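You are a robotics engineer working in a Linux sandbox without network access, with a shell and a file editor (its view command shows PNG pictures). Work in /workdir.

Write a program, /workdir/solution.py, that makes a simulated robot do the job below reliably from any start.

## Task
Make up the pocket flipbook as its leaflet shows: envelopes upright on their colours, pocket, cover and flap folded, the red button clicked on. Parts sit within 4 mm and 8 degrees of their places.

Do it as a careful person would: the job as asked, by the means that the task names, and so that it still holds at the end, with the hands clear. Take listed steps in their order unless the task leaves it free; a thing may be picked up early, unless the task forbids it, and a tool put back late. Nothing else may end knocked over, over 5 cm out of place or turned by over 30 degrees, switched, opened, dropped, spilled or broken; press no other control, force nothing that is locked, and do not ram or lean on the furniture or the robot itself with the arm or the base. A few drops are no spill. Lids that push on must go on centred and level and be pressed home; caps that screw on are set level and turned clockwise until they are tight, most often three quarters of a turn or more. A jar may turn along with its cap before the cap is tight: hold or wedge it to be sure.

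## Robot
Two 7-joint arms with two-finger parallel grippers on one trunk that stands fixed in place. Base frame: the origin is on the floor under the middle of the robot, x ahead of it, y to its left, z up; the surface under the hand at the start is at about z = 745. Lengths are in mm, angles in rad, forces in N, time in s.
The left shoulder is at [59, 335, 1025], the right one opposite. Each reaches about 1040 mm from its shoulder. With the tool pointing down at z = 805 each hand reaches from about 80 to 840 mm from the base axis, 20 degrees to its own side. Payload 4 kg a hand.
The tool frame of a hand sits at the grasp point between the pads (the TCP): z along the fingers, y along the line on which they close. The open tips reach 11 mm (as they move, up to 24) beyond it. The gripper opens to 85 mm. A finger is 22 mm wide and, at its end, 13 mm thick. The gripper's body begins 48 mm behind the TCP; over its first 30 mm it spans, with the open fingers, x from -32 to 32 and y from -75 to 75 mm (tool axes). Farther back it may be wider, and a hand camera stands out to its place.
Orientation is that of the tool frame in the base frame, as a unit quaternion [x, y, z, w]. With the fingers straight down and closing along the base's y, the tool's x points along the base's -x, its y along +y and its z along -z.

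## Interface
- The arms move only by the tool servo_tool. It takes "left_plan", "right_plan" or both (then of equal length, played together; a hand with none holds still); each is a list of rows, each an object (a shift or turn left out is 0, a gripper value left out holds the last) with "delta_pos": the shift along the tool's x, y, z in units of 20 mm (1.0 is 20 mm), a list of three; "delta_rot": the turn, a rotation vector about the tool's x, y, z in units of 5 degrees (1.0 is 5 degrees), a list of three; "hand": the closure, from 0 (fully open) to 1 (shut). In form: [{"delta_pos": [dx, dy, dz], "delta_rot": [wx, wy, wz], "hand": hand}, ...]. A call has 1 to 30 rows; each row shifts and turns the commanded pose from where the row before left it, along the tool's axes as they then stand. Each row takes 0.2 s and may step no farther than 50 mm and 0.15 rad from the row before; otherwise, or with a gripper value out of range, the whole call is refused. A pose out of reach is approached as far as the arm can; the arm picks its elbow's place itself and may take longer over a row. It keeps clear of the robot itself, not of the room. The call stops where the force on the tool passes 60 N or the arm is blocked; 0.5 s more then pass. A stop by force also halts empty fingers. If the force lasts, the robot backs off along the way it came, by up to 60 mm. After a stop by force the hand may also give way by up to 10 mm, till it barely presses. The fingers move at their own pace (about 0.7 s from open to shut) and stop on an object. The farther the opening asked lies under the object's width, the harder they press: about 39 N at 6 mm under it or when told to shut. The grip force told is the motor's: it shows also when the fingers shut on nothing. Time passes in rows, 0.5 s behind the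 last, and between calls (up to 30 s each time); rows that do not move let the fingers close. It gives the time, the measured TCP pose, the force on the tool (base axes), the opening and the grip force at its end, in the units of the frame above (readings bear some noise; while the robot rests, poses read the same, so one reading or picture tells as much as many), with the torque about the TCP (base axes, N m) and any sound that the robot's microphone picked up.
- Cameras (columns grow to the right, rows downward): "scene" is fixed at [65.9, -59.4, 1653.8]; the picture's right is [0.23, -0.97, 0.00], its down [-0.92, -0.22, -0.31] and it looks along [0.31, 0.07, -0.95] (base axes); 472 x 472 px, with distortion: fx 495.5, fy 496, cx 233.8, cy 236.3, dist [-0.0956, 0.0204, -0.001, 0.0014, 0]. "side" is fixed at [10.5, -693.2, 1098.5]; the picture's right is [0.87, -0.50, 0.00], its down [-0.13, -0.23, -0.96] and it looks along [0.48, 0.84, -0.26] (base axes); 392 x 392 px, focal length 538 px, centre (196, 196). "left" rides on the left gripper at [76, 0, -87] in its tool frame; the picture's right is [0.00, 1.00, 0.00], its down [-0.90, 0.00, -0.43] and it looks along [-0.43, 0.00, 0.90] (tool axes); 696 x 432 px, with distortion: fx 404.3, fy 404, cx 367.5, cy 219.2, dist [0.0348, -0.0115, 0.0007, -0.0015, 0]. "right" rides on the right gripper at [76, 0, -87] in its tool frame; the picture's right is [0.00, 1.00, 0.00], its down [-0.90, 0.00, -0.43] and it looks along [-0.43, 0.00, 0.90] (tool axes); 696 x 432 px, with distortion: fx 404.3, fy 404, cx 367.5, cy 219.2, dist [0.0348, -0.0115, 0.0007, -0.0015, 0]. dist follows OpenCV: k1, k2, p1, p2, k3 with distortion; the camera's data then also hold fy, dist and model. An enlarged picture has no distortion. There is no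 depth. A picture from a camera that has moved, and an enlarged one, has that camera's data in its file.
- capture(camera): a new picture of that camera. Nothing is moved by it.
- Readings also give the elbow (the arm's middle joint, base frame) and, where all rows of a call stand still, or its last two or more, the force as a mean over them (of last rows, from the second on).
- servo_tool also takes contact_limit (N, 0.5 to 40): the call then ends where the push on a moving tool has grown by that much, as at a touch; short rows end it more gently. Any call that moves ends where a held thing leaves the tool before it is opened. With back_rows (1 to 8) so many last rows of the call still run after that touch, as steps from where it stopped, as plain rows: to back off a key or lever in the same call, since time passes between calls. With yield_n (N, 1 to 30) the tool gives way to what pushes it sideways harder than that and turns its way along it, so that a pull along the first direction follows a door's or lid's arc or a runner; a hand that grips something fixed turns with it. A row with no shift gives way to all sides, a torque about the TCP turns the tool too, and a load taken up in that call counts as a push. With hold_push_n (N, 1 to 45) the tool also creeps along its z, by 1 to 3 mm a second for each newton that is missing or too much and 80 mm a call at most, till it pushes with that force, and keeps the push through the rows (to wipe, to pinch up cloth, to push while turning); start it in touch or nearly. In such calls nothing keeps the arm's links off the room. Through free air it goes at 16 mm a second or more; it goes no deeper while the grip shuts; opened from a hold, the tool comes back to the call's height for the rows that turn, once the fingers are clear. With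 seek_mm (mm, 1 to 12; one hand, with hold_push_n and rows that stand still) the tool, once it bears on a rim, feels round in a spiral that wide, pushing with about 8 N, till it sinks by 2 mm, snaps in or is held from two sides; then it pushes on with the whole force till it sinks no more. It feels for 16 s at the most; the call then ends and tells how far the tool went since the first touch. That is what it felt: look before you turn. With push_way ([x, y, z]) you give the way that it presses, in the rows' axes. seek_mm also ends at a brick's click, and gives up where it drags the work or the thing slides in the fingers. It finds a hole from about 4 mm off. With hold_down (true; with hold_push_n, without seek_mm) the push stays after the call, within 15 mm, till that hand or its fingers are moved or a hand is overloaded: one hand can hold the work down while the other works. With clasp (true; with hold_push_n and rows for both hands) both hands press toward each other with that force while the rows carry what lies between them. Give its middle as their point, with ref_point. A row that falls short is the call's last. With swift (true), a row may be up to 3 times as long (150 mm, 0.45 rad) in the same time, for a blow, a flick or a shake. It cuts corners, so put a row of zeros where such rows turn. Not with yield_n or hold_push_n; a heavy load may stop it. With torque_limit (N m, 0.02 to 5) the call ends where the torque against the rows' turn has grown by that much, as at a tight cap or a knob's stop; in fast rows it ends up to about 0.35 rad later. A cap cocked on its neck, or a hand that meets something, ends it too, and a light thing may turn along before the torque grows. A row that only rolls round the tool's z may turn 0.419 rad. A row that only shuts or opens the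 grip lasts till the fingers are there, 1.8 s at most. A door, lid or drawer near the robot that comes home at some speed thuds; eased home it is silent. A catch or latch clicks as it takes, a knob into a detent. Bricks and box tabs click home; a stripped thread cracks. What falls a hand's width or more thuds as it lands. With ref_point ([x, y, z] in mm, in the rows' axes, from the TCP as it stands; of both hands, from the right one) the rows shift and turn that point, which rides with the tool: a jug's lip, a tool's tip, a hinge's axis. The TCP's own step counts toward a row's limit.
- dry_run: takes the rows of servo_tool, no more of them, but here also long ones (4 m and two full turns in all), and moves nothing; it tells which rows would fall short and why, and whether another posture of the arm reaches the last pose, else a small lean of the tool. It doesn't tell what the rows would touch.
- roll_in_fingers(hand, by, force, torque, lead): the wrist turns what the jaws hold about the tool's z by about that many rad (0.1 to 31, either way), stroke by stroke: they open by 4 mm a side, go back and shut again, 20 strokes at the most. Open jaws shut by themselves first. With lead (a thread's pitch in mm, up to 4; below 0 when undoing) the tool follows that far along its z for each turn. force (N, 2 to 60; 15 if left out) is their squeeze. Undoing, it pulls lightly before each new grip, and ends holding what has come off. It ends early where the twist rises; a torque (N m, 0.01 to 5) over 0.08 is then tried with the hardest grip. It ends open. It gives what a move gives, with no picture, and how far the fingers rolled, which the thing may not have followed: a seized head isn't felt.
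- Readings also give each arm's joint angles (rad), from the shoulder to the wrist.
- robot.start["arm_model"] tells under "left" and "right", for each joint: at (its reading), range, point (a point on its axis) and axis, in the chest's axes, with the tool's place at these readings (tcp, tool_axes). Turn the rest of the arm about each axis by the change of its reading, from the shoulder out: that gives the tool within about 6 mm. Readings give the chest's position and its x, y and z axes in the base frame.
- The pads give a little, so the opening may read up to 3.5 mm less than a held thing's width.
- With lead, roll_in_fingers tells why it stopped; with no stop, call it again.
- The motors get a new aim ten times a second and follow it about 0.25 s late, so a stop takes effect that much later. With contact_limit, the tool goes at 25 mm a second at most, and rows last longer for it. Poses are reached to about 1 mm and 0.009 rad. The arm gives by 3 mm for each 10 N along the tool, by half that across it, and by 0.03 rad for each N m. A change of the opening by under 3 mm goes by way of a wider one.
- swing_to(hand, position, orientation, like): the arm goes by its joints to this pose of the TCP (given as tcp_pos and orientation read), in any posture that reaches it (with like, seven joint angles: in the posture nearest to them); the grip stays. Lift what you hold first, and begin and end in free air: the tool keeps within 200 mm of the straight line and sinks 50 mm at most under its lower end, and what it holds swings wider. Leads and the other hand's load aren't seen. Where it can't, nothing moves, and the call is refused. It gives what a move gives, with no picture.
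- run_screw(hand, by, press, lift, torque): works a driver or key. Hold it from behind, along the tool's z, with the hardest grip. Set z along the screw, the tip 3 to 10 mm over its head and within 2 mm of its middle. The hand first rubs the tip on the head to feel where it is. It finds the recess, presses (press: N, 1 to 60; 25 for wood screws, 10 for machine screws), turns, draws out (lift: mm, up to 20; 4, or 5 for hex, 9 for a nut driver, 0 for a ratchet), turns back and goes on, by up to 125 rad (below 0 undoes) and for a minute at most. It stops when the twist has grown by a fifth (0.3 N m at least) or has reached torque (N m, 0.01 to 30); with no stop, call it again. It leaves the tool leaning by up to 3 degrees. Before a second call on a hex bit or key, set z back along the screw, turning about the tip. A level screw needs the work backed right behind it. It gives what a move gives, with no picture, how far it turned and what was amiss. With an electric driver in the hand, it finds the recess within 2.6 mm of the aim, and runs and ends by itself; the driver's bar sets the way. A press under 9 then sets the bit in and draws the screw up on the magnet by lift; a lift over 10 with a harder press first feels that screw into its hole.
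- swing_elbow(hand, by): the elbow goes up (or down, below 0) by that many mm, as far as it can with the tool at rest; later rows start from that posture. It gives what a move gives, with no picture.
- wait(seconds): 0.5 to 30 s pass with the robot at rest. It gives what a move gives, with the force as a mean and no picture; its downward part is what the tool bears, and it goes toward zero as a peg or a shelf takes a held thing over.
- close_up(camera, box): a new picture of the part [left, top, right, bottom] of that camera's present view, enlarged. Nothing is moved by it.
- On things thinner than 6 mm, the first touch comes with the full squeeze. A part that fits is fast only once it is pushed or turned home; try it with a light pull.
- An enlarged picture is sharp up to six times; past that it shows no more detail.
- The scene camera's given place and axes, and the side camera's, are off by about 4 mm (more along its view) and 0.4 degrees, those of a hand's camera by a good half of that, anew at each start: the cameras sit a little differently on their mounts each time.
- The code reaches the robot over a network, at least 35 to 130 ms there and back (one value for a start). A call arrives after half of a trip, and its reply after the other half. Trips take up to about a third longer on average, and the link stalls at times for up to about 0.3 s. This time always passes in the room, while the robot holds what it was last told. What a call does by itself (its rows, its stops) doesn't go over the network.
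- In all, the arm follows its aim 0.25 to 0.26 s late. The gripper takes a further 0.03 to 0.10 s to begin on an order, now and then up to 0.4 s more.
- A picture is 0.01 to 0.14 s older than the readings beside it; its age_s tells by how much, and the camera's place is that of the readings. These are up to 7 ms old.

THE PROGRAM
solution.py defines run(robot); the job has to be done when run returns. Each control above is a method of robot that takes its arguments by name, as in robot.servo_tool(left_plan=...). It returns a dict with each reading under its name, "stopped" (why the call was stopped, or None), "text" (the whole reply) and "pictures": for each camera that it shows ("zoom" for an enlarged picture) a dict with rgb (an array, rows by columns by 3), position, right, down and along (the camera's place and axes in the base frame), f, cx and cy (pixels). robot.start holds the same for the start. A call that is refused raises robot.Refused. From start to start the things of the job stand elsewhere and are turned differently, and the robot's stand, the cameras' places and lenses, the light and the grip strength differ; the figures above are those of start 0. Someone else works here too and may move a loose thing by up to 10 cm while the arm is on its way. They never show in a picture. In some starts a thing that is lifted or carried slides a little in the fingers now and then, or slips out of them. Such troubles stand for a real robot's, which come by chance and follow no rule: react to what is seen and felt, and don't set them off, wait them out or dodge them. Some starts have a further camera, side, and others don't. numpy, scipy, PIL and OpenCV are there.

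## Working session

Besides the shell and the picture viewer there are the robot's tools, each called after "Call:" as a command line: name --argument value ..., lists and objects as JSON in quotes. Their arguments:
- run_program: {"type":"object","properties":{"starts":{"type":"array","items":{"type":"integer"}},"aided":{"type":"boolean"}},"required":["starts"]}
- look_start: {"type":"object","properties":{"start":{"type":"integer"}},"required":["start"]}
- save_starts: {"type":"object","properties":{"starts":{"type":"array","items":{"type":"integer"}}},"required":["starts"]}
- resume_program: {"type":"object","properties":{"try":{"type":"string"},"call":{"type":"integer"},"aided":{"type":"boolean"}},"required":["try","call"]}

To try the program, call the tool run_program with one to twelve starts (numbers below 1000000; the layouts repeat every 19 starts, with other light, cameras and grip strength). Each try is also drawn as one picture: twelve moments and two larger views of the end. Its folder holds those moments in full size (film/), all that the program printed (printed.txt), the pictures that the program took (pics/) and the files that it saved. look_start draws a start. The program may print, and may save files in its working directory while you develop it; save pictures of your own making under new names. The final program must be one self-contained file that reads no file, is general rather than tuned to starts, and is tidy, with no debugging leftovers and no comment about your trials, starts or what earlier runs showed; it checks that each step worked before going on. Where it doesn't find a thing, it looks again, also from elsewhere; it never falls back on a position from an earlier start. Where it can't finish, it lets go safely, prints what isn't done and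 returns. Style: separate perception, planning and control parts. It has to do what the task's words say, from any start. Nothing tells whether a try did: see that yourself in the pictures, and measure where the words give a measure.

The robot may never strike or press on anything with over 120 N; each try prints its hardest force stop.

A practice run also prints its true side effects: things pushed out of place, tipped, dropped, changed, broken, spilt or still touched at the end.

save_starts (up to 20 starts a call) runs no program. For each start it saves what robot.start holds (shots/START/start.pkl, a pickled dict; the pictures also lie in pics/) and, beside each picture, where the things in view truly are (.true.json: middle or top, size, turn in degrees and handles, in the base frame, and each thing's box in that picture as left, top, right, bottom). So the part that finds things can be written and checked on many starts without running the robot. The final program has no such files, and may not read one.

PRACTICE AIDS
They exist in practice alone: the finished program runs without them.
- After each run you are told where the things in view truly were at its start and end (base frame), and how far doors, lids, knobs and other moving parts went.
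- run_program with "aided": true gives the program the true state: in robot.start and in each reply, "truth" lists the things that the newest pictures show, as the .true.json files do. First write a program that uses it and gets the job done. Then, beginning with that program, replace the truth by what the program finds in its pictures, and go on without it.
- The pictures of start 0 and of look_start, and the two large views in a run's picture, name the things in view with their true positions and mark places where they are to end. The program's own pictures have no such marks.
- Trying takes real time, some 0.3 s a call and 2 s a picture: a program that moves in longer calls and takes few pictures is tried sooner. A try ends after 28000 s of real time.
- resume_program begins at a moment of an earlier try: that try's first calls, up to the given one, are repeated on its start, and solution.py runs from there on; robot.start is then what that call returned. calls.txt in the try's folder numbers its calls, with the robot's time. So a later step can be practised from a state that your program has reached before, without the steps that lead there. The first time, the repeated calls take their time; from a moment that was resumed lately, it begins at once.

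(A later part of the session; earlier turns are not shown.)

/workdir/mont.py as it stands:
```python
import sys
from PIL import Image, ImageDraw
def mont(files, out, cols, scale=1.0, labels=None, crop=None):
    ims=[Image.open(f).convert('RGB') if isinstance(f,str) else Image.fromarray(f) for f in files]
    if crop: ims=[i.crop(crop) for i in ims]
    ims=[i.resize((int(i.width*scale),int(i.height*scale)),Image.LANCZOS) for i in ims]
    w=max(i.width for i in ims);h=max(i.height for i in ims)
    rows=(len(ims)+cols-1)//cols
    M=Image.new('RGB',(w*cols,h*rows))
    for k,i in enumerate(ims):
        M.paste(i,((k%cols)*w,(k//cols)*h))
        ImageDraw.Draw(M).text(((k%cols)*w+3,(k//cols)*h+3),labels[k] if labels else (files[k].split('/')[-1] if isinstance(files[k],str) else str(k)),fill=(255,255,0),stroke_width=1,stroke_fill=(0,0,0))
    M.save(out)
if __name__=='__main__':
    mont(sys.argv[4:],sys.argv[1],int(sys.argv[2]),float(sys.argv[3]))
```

```bash
cd /workdir; cat expl.py; cat src/x_dev.py; cat dev.py; cat t11.py
```

```text
def hold_book(d,B):
    L=d.L; Q=B.tool(0,25,180); off=lowpt(Q,0)
    d.swing(L,[(B.at(-4,35,100)-off,Q),(B.at(-4,35,0)-off,Q)],0)
    L.go(B.at(-4,35,12)-off,step=20); L.touch(-16*Z,2); L.press(22,stay=True); print('hold',B.local(L.pos+off))
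def pocket(d,B):
    L,R=d.L,d.R
    hold_book(d,B)
    P=Pan(B,-90,60,4.7,36,(33,0,0))
    Q=B.tool(75,32,0); off=lowpt(Q,0); lead=off+13.5*B.v
    d.swing(R,[(B.at(33,-106,100)-lead,Q),(B.at(33,-106,3)-lead,Q),(B.at(45,-34,3)-lead,Q)],0)
    R.go(B.at(33,-106,12)-lead,Q,step=20); R.go(B.at(33,-106,4)-lead,step=4)
    print(R.touch(14*B.v,2,1),B.local(R.pos+lead))
    R.press(2.5,B.v,[P.on(0,t,36)-P.on(0,20,36) for t in (30,40,50)],step=3,lead=2); print(B.local(R.pos+lead),B.local(R.aim+lead)); d.info('lift','plift')
    R.follow([(P.on(10,t,r)-5*B.u*(t>100)-lead,Q) for t,r in((90,18),(105,22),(120,26),(135,30),(150,35),(164,39))],step=5); d.info('swept')
    R.touch(-14*Z,3); R.press(25,stay=True); print(B.local(R.pos+off)); d.info('press')
    L.shift(10*Z,step=2); L.shift(60*Z-30*B.u,step=15)
def scoop(d,a,P,T0,lam=8,w=64,V=(-20,0,40),Tend=74):
    B=d.B; Q=B.tool(0,lam,P.az); off=fork(Q,w,P.out)
    e=P.on(0,T0,P.L); s=e+6*P.out; s[2]=TABLE
    d.swing(a,[(s+110*Z-off,Q),(s-off,Q),(B.at(0,0,10)+P.side-off,Q)],w)
    a.go(s+8*Z-off,Q,step=20); a.touch(-14*Z,1.5); print('table',B.local(a.pos+off))
    a.press(1.5,-Z,[-(10+0.14*(e[2]-TABLE))*P.out],step=2,lead=0); print('edge',B.local(a.pos+off),a.force@B.rot); d.info('edge',None,V)
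    a.press(2.5,-P.out,[P.on(0,t,P.L)-e for t in np.linspace(T0,Tend,9)[1:]],step=P.L/14,lead=1); p=a.pos+off; print(B.local(p),np.linalg.norm(p-P.on(0,0,0))); d.info('lift','lift',V)
def pinchpose(P,g,T,r,n):
    Q=P.B.tool(0,90-T,P.az); return P.on(g,T,r,n)-Q[:,2]*24,Q
def cover(d,B):
    L,R=d.L,d.R
    P=Pan(B,180,43,8.7,83,(0,30,0)); V=(-20,0,40)
    scoop(d,L,P,3.7)
    w=50; Q=B.tool(0,25,180); off=fork(Q,w,P.out)
    L.shift(10*(P.on(0,70,1)-P.on(0,70,0)),step=4)
    L.follow([(P.on(0,55,102)-off,Q),(P.on(0,30,100)-off,Q),(P.on(0,6,92)-off,Q)],step=15,width=w); d.info('dropped',None,V)
    print(L.follow([(P.on(0,t,r)-off,Q) for t,r in ((10,72),(25,66),(40,62),(52,58))]+[pinchpose(P,10,86,50,1.6)],step=5,contact_limit=5)); d.info('ready',None,V); L.grip(0); print(L.width,L.squeeze); d.info('pinched',None,V); assert L.width>3
    for seg in ([(30,94),(55,99)],[(85,100),(108,100)]):
        L.follow([pinchpose(P,*s,50,1.6) for s in seg],step=3,rest=2); d.info(f'stand {seg[-1]}',None,V)
    L.follow([pinchpose(P,58,98,50,1.6)],step=3)
    QR=B.tool(75,32,0); oR=lowpt(QR,0)
    R.shift(12*Z,step=3); R.go(B.at(50,-40,12)-oR,step=4); d.info('hop',None,V)
    R.touch(-17*Z,3); R.press(14,stay=True); print(B.local(R.pos+oR)); d.info('hopped',None,V)
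    L.grip(40); d.info('open',None,V)
def cover2(d,B):
    L,R=d.L,d.R
    P=Pan(B,180,43,8.7,83,(0,26,0)); V=(-10,0,30)
    QR=B.tool(75,32,0); oR=lowpt(QR,0)
    Q=B.tool(0,25,180); off=Q@np.array([0,np.sign(Q[:,1]@B.u)*6.35,24])
    L.shift(46*(-L.rot[:,2]),step=10)
    L.follow([(P.on(50,80,103)-off,Q)],step=15,width=0)
    L.follow([(P.on(50,55,100)-off,Q),(P.on(50,52,70)-off,Q),(P.on(50,70,60)-off,Q),(P.on(55,90,60)-off,Q)],step=12); d.info('behind',None,V)
    print(L.follow([(P.on(*s)-off,Q) for s in((62,105,60),(66,115,58),(72,125,55),(78,135,52),(84,145,48),(88,152,46),(92,158,45),(94,162,45))],step=5,contact_limit=2.5)); d.info('162','a162',V)
    R.shift(5*Z,step=2); R.follow([(B.at(u,v,z)-oR,QR) for u,v,z in ((56,-42,6),(66,-42,16),(72,-35,18))],step=4); d.info('off','off',V)
    R.touch(-22*Z,4,3); R.press(14,stay=True); d.info('flap held',None,V)
    lo=lowpt(Q,0)
    L.follow([(P.on(95,t,45)-off,Q) for t in (167,171,175,180,187)],step=2,contact_limit=3); L.aim_rot=Q; print('touch',B.local(L.pos+lo)); d.info('touch','touch',V)
    search(d,L,lo,11.5,V)
def search(d,a,lo,seat,V,f=8):
    B=d.B; a.press(f); u0=B.local(a.pos+lo)[0]; print(B.local(a.pos+lo)); d.info('pressed','pressed',V)
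    for k,goal in enumerate((-1.5,1.5,-3,3,-4.5,4.5)):
        if B.local(a.pos+lo)[2]<seat: break
        a.press(f,along=[(u0+goal-B.local(a.pos+lo)[0])*1.2*B.u],step=0.4,lead=1); print(goal,B.local(a.pos+lo)); d.info(f'drag{k}',f'drag{k}',V)
TIPC=np.array([[x,y,z] for x in(-9,9) for y,z in((-5,24),(5,24),(-12.5,17.5),(12.5,17.5))])
def behind(P,Q,g,T,r):
    n=P.on(g,T,r,-1)-P.on(g,T,r,0); off=lowpt(Q,0)
    h=((TIPC@Q.T-off)@-n).max()
    return P.on(g,T,r,-0.5-h)-off,Q
def flap2(d,B):
    L,R=d.L,d.R; V=(25,-5,15)
    P=Pan(B,0,43,10.8,36,(0,-22,0))
    w=36; Q=B.tool(0,25,0); off=fork(Q,w,P.out)
    R.follow([(B.at(98,-22,30)-off,Q),(B.at(96,-22,10)-off,Q)],step=15,width=w); R.trim(B.at(96,-22,8)-off)
    R.go(B.at(90,-22,6)-off,step=4); print(B.local(R.pos+off))
    print(R.follow([(P.on(*s)-off,Q) for s in [(0,14,24),(4,32,18),(10,48,13),(25,68,12),(45,88,12),(65,108,13),(85,125,14),(98,140,14.5)]],step=2.5,contact_limit=6),B.local(R.pos+off)); d.info('stood',None,V,50)
    R.shift(-45*Q[:,2],step=8); d.info('let go',None,V,50)
    P=Pan(B,0,43,10.8,36,(0,-37,0)); Q=B.tool(15,40,-75); lo=lowpt(Q,0)
    R.shift(30*B.u-15*B.v,width=0); R.go(B.at(85,-37,55)-lo,Q); R.go(B.at(80,-37,22)-lo,step=10); R.trim(B.at(80,-37,22)-lo)
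    for seg in ([(50,80,14),(62,100,15)],[(75,120,16),(86,140,18)],[(93,152,20),(95,160,21)],[(94,170,21),(92,185,21)]):
        print(R.follow([behind(P,Q,*s) for s in seg],step=3,contact_limit=3),B.local(R.pos+lo)); d.info(f'sweep {seg[-1]}',f'sweep{seg[-1][1]}',V,50)
    R.aim_rot=Q; search(d,R,lo,14,V,6); R.press(8,stay=True); print(B.local(R.pos+lo))
    L.shift(30*Z,step=4); L.shift(50*Z-40*B.u+20*B.v); d.info('Lup','Lup',V,50)

# ---- experiment helpers
import pickle
from PIL import Image
np.set_printoptions(precision=1,suppress=True,linewidth=170)
Z=UP
MODEL=%MODEL%
def cs(a): return np.cos(np.radians(a)),np.sin(np.radians(a))
def proj(pic,P):
    d=np.atleast_2d(P)-pic['position']
    x=d@pic['right']/(d@pic['along']);y=d@pic['down']/(d@pic['along'])
    if 'dist' in pic:
        k1,k2,p1,p2,k3=pic['dist'];r2=x*x+y*y;k=1+k1*r2+k2*r2**2+k3*r2**3
        x,y=x*k+2*p1*x*y+p2*(r2+2*x*x),y*k+p1*(r2+2*y*y)+2*p2*x*y
    return np.c_[pic['cx']+pic['f']*x,pic['cy']+pic.get('fy',pic['f'])*y]
def save(pic,name):
    Image.fromarray(pic['rgb']).save(name+'.png')
    pickle.dump({k:v for k,v in pic.items() if k!='rgb'},open(name+'.pkl','wb'))
class Dev:
    def __init__(s,robot,B):
        s.r=robot; s.B=B; s.rd=dict(robot.start)
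        if 'arm_model' not in robot.start: robot.start['arm_model']=MODEL
        s.L=Arm(robot,'left',s.rd); s.R=Arm(robot,'right',s.rd); s.cams={}
    def cam(s,c):
        if c not in s.cams or c in('left','right'): s.cams[c]=s.r.capture(camera=c)['pictures'][c]
        return s.cams[c]
    def zoom(s,name,c,r=70,cam='side'):
        pic=s.cam(cam); H,W=pic['rgb'].shape[:2]
        u,v=proj(pic,c)[0]; r=r*pic['f']/np.linalg.norm(c-pic['position'])
        o=s.r.close_up(camera=cam,box=[int(b) for b in np.clip([u-r,v-r,u+r,v+r],0,[W,H,W,H])])
        if name: save(o['pictures']['zoom'],name)
        return o
    def info(s,tag,pic=None,c=(-20,-10,25),r=110,cams=('side','scene')):
        T=[]
        for cam in cams: T+=s.zoom(pic and pic+'_'+cam,s.B.at(*c),r,cam).get('truth',[])
        d={t['name'].split()[-1]:t['now'] for t in T if 'now' in t}
        bk=[(s.B.local(t['centre'])[:2],t['yaw'],t['tilt']) for t in T if t['name']=='scored flipbook']
        print(tag,' '.join(f'{k[0]}{d[k]:.0f}' for k in ('gusset','pocket','spine','cover','wing','flap') if k in d),*(bk[0] if bk else ()),'FL',np.round(s.L.force@s.B.rot),'FR',np.round(s.R.force@s.B.rot),flush=True)
        return T
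    def extra(s,tag=''):
        t=[e for e in s.rd['text'].split('chest axes')[1].split('\n')[1:] if 'changed by as much' not in e]
        if t or s.rd['stopped']: print('  >>',tag,s.rd['stopped'],t)
    def swing(s,a,poses,width=None):
        best=max(range(-20,81,10),key=lambda sw:min(a.model.ease(a.model.posture(p,R,sw)) for p,R in poses)-abs(sw-30)*0.002)
        p,R=poses[0]; q=a.model.posture(p,R,best)
        print('swing',a.name,best,round(min(a.model.ease(a.model.posture(p,R,best)) for p,R in poses),2),np.round(q,2).tolist())
        if a.pos[2]<860: a.go([*a.pos[:2],880],step=30)
        if width is not None: a.grip(width)
        a.swing(p,R,q)
    def park(s,a): s.swing(a,[(np.array([400,330*a.model.outward,950]),turn(Z,-60*-a.model.outward)@DOWN)])
    def hold(s,a,u,v,z,R,w=0,f=4):
        off=lowpt(R,w); B=s.B
        s.swing(a,[(B.at(u,v,z+100)-off,R),(B.at(u,v,z)-off,R)],w)
        a.go(B.at(u,v,z+8)-off,R,step=20)
        a.go(B.at(u,v,z-6)-off,R,step=2,contact_limit=2); print('hold',B.local(a.pos+off))
        push(a,f,stay=True)
def fork(R,w,toward):
    return R@np.array([0,np.sign(R[:,1]@toward)*w/2,tip_reach(w)])
def lowpt(R,w):
    c=[R@np.array([x,sg*y,tip_reach(w)]) for x in(-8,8) for y in (w/2,w/2+6.35) for sg in(1,-1)]
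    z=min(q[2] for q in c); return np.mean([q for q in c if q[2]<z+0.3],0)
def push(a,f,by=(0,0,0),n=4,stay=False,**kw):
    rows=[{'delta_pos':(a.aim_rot.T@np.array(by,float)/n/20).tolist()} for _ in range(n)]
    if stay: kw['hold_down']=True
    a.play(rows,hold_push_n=f,push_way=(a.aim_rot.T@-Z).tolist(),**kw); a.sync(); a.aim=a.aim-0.27*f*Z

class Pan:
    def __init__(s,B,az,H,S,Lp,side): s.B=B; s.az=az; s.out=B.rot@heading(az); s.H=H; s.S=S; s.L=Lp; s.side=B.rot@np.array(side,float)
    def on(s,g,T,r,n=-0.5):
        c1,s1=cs(g); c,sn=cs(T)
        return s.B.origin+s.side+s.out*(s.H+s.S*c1+r*c-n*sn)+Z*(0.5+s.S*s1+r*sn+n*c)
    def edge(s,T,lap,g=0):
        return s.on(g,T,s.L)-lap*(s.out*cs(65)[0]+Z*cs(65)[1])
def shut_at(a,P,Q,w0,out):
    rows=[]
    for w in np.linspace(w0,0,int(w0/7)+1)[1:]:
        way=[(P-fork(Q,w,out) if w else P-Q[:,2]*24,Q)]; r=a.rows(way,40,1); r[0]['hand']=closure(w); rows+=r; a.aim=way[0][0]
    a.play(rows+[{}])
def both(d,wl,wr):
    rl=sum([d.L.rows([w],1e3,10) if not setattr(d.L,'nx',w) and False else one(d.L,w) for w in wl],[]); rr=sum([one(d.R,w) for w in wr],[])
    d.rd.update(d.r.servo_tool(left_plan=rl,right_plan=rr))
def one(a,w):
    r=a.rows([w],1e3,10); a.aim,a.aim_rot=w; return r
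import glob,pickle,json,os,time
from PIL import Image
exec(''.join(open(f).read() for f in sorted(glob.glob('/workdir/src/[a-e]_*.py'))))
np.set_printoptions(precision=2,suppress=True,linewidth=170)
from layouts import things
from mont import mont
def load(n):
    p=pickle.load(open(n+'.pkl','rb')); p['rgb']=np.array(Image.open(n+'.png').convert('RGB')); return p
SHOTS=sorted(int(os.path.basename(d)) for d in glob.glob('/workdir/shots/*'))
def shot(i,cam): return pickle.load(open(f'/workdir/shots/{i}/start.pkl','rb'))['pictures'][cam]
LAYT={}
def layout(i):
    i%=19
    if i in LAYT: return LAYT[i]
    T={}
    for k in SHOTS:
        if k%19==i:
            for t in things(k): T[t['name'],tuple(np.round(np.array(t['centre'])/4))]=t
    for f in glob.glob('/workdir/runs/*/out_*.pkl')+glob.glob('/workdir/runs/*/scene.pkl'):
        if int(f.split('start')[1].split('/')[0])%19==i:
            for t in pickle.load(open(f,'rb'))['truth'] or []: T[t['name'],tuple(np.round(np.array(t['centre'])/4))]=t
    T=list(T.values()); fr=lambda t,h=0:Frame(*t['centre'][:2],t['yaw'],h); o={}
    o['book']=fr([t for t in T if t['name']=='scored flipbook'][0])
    env=sorted([t for t in T if 'hook' in t['name']],key=lambda t:-t['centre'][1])
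    env=[t for k,t in enumerate(env) if all(np.linalg.norm(np.array(t['centre'])-e['centre'])>10 for e in env[:k])]
    for pair,names in((env[:2],('cream','red')),(env[2:],('green','blue'))):
        for t,n in zip(sorted(pair,key=lambda t:t['centre'][0]),names): o[n]=fr(t,13)
    o['button']=fr([t for t in T if 'button' in t['name']][0])
    l=[t for t in T if t['name']=='pocket flipbook leaflet']; o['leaflet']=fr(l[0]).moved(0,-96.5) if l else None
    o['all']=T; LAYT[i]=o; return o
CAM=np.array([[0,1,0],[-.902,0,-.431],[-.431,0,.902]]).T
def V_(f,corr=np.zeros(3),w=None):
    p=load(f); v=View(p,p.get('mount',np.eye(3)),p.get('corr',corr)); v.truth=p.get('truth')
    if 'hands' in p:
        for pose,wd in p['hands']: v.hide(skin(pose,wd),4)
    elif w is not None:
        R=v.axes@CAM.T; v.hide(skin((p['position']-R@[76,0,-87],R),w),4)
    return v
def fm(F): return f'({F.origin[0]:.1f},{F.origin[1]:.1f},{F.yaw:.1f})'
exec(open('dev.py').read())
s=pickle.load(open('shots/12/start.pkl','rb'))
M={h:Kinematics(s['arm_model'][h],np.array(s['chest position'])) for h in('left','right')}
LF={3:(583,-96,-90),4:(676,-222,-135),6:(616,145,-93),9:(566,108,-85),10:(610,25,-95),12:(619,-1,-99),15:(575,-66,-91)}
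def room(i):
    l=layout(i); lf=l['leaflet'] or Frame(*LF[i]); r=Room(); r.leaflet=lf; r.furnish(l['book'],[l[c] for c in COLOURS],l['button']); return l,r
if __name__=='__main__':
  for i in range(19):
    l,r=room(i); P=Planner(M,r); t=time.time(); B,az=P.book_place(l['book']); sp=P.button_place(l['button'],l['book'],B,az)
    sw=[B.pose(p) for p in flap_sweep(az)]; H=cKDTree(M['right'].body(M['right'].posture(*sw[-1],M['right'].best_swivel(sw)[0]),0))
    g=P.button_grip(['left'],[sp or l['button']],BUTTON_LEAN,closed_book_blocks(B),H,B.pose(button_press(az)))
    st=P.button_grip(M,[l['button'],sp],0,open_book_blocks(l['book'])) if sp else None
    env=[]
    for c in COLOURS:
        h,grip=P.envelope_grip(l[c],B.moved(*slot(c,5)[:2],0,2)); env.append(h[0]+f'{np.degrees(np.arcsin(grip[1][1,2])):.0f}{"F" if grip[1][1,0]>0 else ""}')
    print(i,np.round(l['book'].local(B.origin)[:2]),round(B.yaw-l['book'].yaw),az,f'cost {P.book_cost(B,az):.1f}','btn',np.round(B.local(l['button'].origin)[:2]),'->',sp and np.round(B.local(sp.origin)[:2]),f'pick {g[0]:.1f} az {wrap(g[2]-B.yaw):.0f}',st and (round(st[0],1),*st[1:]),env,f'{time.time()-t:.1f}s')
```

```bash
cd /workdir; ls; ls runs | tail -20
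```

```text
coll.py
collect.py
d1.py
dev.py
exp.py
exp_a.py
expl.py
hh.py
kin.py
lay.json
layouts.py
lib0.py
lib1.py
mk.sh
mkx.py
mont.py
old
pics
rectify.py
runs
shots
solution.py
src
start0
t1.py
t10.py
t11.py
t12.py
t2.py
t3.py
t4.py
t5.py
t6.py
t7.py
t8.py
t9.py
top.py
view
030_start12
031_start12
032_start12
033_start12
034_start12
035_start12
036_start12
037_start12
038_start12
039_start12
040_start12
041_start12
042_start12
043_start12
044_start12
045_start12
046_start12
048_start23
048_start26
048_start5
```

View /workdir/start0/pics/000_scene.png

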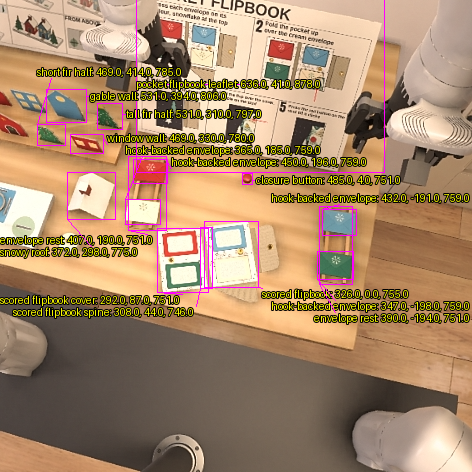

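```bash
cd /workdir; ls runs/044_start12 runs/048_start5 runs/046_start12; cat runs/044_start12/printed.txt | head -40; cat exp.py | head -80; cat mk.sh; cat mont.py; tail -5 runs/048_start5/calls.txt
```

```text
runs/044_start12:
above.pkl
above.png
abovefull.pkl
abovefull.png
calls.txt
film
film.png
held.pkl
held.png
near.pkl
near.png
near_scene.pkl
near_scene.png
near_side.pkl
near_side.png
pics
press12_scene.pkl
press12_scene.png
press12_side.pkl
press12_side.png
press20_scene.pkl
press20_scene.png
press20_side.pkl
press20_side.png
press30_scene.pkl
press30_scene.png
press30_side.pkl
press30_side.png
press6_scene.pkl
press6_scene.png
press6_side.pkl
press6_side.png
printed.txt
solution.py
touch_scene.pkl
touch_scene.png
touch_side.pkl
touch_side.png

runs/046_start12:
calls.txt
end_scene.pkl
end_scene.png
end_side.pkl
end_side.png
film
film.png
pics
printed.txt
seek_scene.pkl
seek_scene.png
seek_side.pkl
seek_side.png
solution.py

runs/048_start5:
blue_above.pkl
blue_above.png
blue_between.pkl
blue_between.png
blue_lifted.pkl
blue_lifted.png
blue_over.pkl
blue_over.png
blue_placed.pkl
blue_placed.png
book_done.pkl
book_done.png
book_left0.pkl
book_left0.png
book_left1.pkl
book_left1.png
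book_right0.pkl
book_right0.png
book_right1.pkl
book_right1.png
button.pkl
button.png
calls.txt
cream_above.pkl
cream_above.png
cream_between.pkl
cream_between.png
cream_lifted.pkl
cream_lifted.png
cream_over.pkl
cream_over.png
cream_placed.pkl
cream_placed.png
film
film.png
green_above.pkl
green_above.png
green_between.pkl
green_between.png
green_lifted.pkl
green_lifted.png
green_over.pkl
green_over.png
green_placed.pkl
green_placed.png
out_left.pkl
out_left.png
out_right.pkl
out_right.png
pics
printed.txt
red_above.pkl
red_above.png
red_between.pkl
red_between.png
red_lifted.pkl
red_lifted.png
red_over.pkl
red_over.png
red_placed.pkl
red_placed.png
scene.pkl
scene.png
scene_done.pkl
scene_done.png
solution.py
17.4 21.9
[ 2.4  0.  28.6]
[{'name': 'closure button', 'centre': [338.0, 55.0, 790.0], 'size': [18.0, 18.0, 12.0], 'yaw': -123.0, 'tilt': 0, 'foot_top_z': [784.0, 796.0]}] [338.5  54.9 784. ]
swing left 30 0.45 [0.41, 1.15, -0.57, 0.7, 0.36, 1.59, -0.69]
near g46 p132 s99 c82 w96 f85 [-0.1  0.2] -109.0 0 FL [-1. -0. -0.] FR [0. 0. 7.]
[(array([20.2, -0.3, 29. ]), 0), (array([20.2, -0.3, 29. ]), 0)]
True [19.7  0.  13.9]
  >>  stopped in row 11 (left hand): the force on the tool changed by as much as was asked; the commanded pose now lies on the row's line, as far along as the tool got []
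touch g46 p132 s99 c82 w96 f85 [-0.1  0.2] -109.0 0 FL [0. 1. 1.] FR [ 0. -1.  8.]
6 [19.5  0.5 12.7]
  >>  None ['heard: snap']
press g46 p132 s98 c82 w96 f85 [-0.1  0.2] -109.0 0 FL [-2. -1.  5.] FR [1. 1. 8.]
[(array([18.9,  0.3, 19. ]), 0)]
12 [20.   0.8 12.6]
press g46 p132 s98 c82 w97 f84 [0.9 0.5] -109.0 0 FL [-2. -2. 12.] FR [2. 1. 7.]
[(array([19.9,  0.6, 19. ]), 0)]
20 [20.1  1.2 12.2]
press g46 p132 s97 c84 w98 f83 [1.8 0.8] -109.0 0 FL [-3. -4. 20.] FR [2. 2. 8.]
[(array([20.8,  1. , 19. ]), 0)]
30 [20.9  2.2  9.4]
press g46 p132 s96 c84 w98 f83 [1.5 1.8] -109.0 0 FL [-3. -5. 31.] FR [3. 1. 9.]
[(array([20.5,  1.9, 19. ]), 0)]
def run(robot):
    B=Frame(485.8,-32,-108.8); d=Dev(robot,B); L,R=d.L,d.R; V=(20,0,18)
    held=np.array([2.4,0,28.6]); Q=B.tool(195,15,105); L.aim_rot=Q; s=B.at(20,0,22)-Q@held
    R.aim_rot=B.tool(15,40,-75); R.press(15,stay=True)
    o=2.5*B.u+2.5*B.v
    L.go(s+o); L.trim(s+o,0.3)
    print(L.touch(-14*Z,2.5,1),B.local(L.pos+L.rot@held),L.force@B.rot,'snap' in d.rd['text'])
    L.play([{},{},{}],hold_push_n=10,push_way=(Q.T@-Z).tolist(),seek_mm=5); d.extra(); print(B.local(L.pos+L.rot@held)); L.sync()
    T=d.info('seek','seek',V,40); print([(B.local(t['centre']),t['tilt']) for t in T if 'button' in t['name']][:1])
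    L.grip(32); L.shift(-30*Q[:,2],step=5); R.shift(20*Z,step=4); R.shift(-60*R.rot[:,2]); L.shift(-50*Q[:,2]);robot.wait(seconds=5); d.info('end','end',V,70)
cat lib0.py lib1.py ${1:-exp.py} > solution.py
import sys
from PIL import Image, ImageDraw
def mont(files, out, cols, scale=1.0, labels=None, crop=None):
    ims=[Image.open(f).convert('RGB') if isinstance(f,str) else Image.fromarray(f) for f in files]
    if crop: ims=[i.crop(crop) for i in ims]
    ims=[i.resize((int(i.width*scale),int(i.height*scale)),Image.LANCZOS) for i in ims]
    w=max(i.width for i in ims);h=max(i.height for i in ims)
    rows=(len(ims)+cols-1)//cols
    M=Image.new('RGB',(w*cols,h*rows))
    for k,i in enumerate(ims):
        M.paste(i,((k%cols)*w,(k//cols)*h))
        ImageDraw.Draw(M).text(((k%cols)*w+3,(k//cols)*h+3),labels[k] if labels else (files[k].split('/')[-1] if isinstance(files[k],str) else str(k)),fill=(255,255,0),stroke_width=1,stroke_fill=(0,0,0))
    M.save(out)
if __name__=='__main__':
    mont(sys.argv[4:],sys.argv[1],int(sys.argv[2]),float(sys.argv[3]))
115 195.4 s servo_tool
116 197.2 s swing_to
117 197.3 s capture
118 202.9 s swing_to
119 203.0 s capture
```

```bash
cd /workdir; python mont.py view/m.png 3 0.7 runs/044_start12/near_side.png runs/044_start12/press12_side.png runs/044_start12/near_scene.png runs/044_start12/near.png runs/044_start12/held.png runs/046_start12/end_side.png; cat runs/044_start12/solution.py | sed -n '/^def run/,$p'
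```

```text
def run(robot):
    B=Frame(485.8,-32,-108.8); d=Dev(robot,B); L,R=d.L,d.R; V=(20,0,18)
    b=np.array([338,53,745.]); Q=B.tool(-90,15,180); L.aim_rot=Q
    L.go(b+4.8*Z-24*Q[:,2],step=6); L.trim(b+4.8*Z-24*Q[:,2]); L.grip(0); print(L.width,L.squeeze); held=L.rot.T@(b-L.pos); held[1]=0; print(held)
    L.shift(40*Z,step=10); T=d.zoom('held',L.pos+L.rot@held,30,'left'); print([t for t in T['truth'] if 'button' in t['name']],L.pos+L.rot@held)
    Q=B.tool(195,15,105); s=B.at(20,0,0)-Q@held
    d.swing(L,[(s+70*Z+60*B.v-40*B.u,Q),(s+20*Z,Q)])
    L.go(s+38*Z,step=15); L.trim(s+38*Z); d.zoom('above',B.at(20,0,25),35,'left'); save(d.cam('left'),'abovefull')
    L.go(s+23*Z,step=5); L.trim(s+23*Z,0.3); d.zoom('near',B.at(20,0,22),25,'left'); T=d.info('near','near',V,40); print([(B.local(t['centre']),t['tilt']) for t in T if 'button' in t['name']])
    print(L.touch(-14*Z,3,1),B.local(L.pos+L.rot@held)); d.extra(); d.info('touch','touch',V,40)
    for f in (6,12,20,30):
        L.press(f,lead=5); print(f,B.local(L.pos+L.rot@held)); d.extra(); T=d.info('press',f'press{f}',V,40); print([(B.local(t['centre']),t['tilt']) for t in T if 'button' in t['name']][:1])
```

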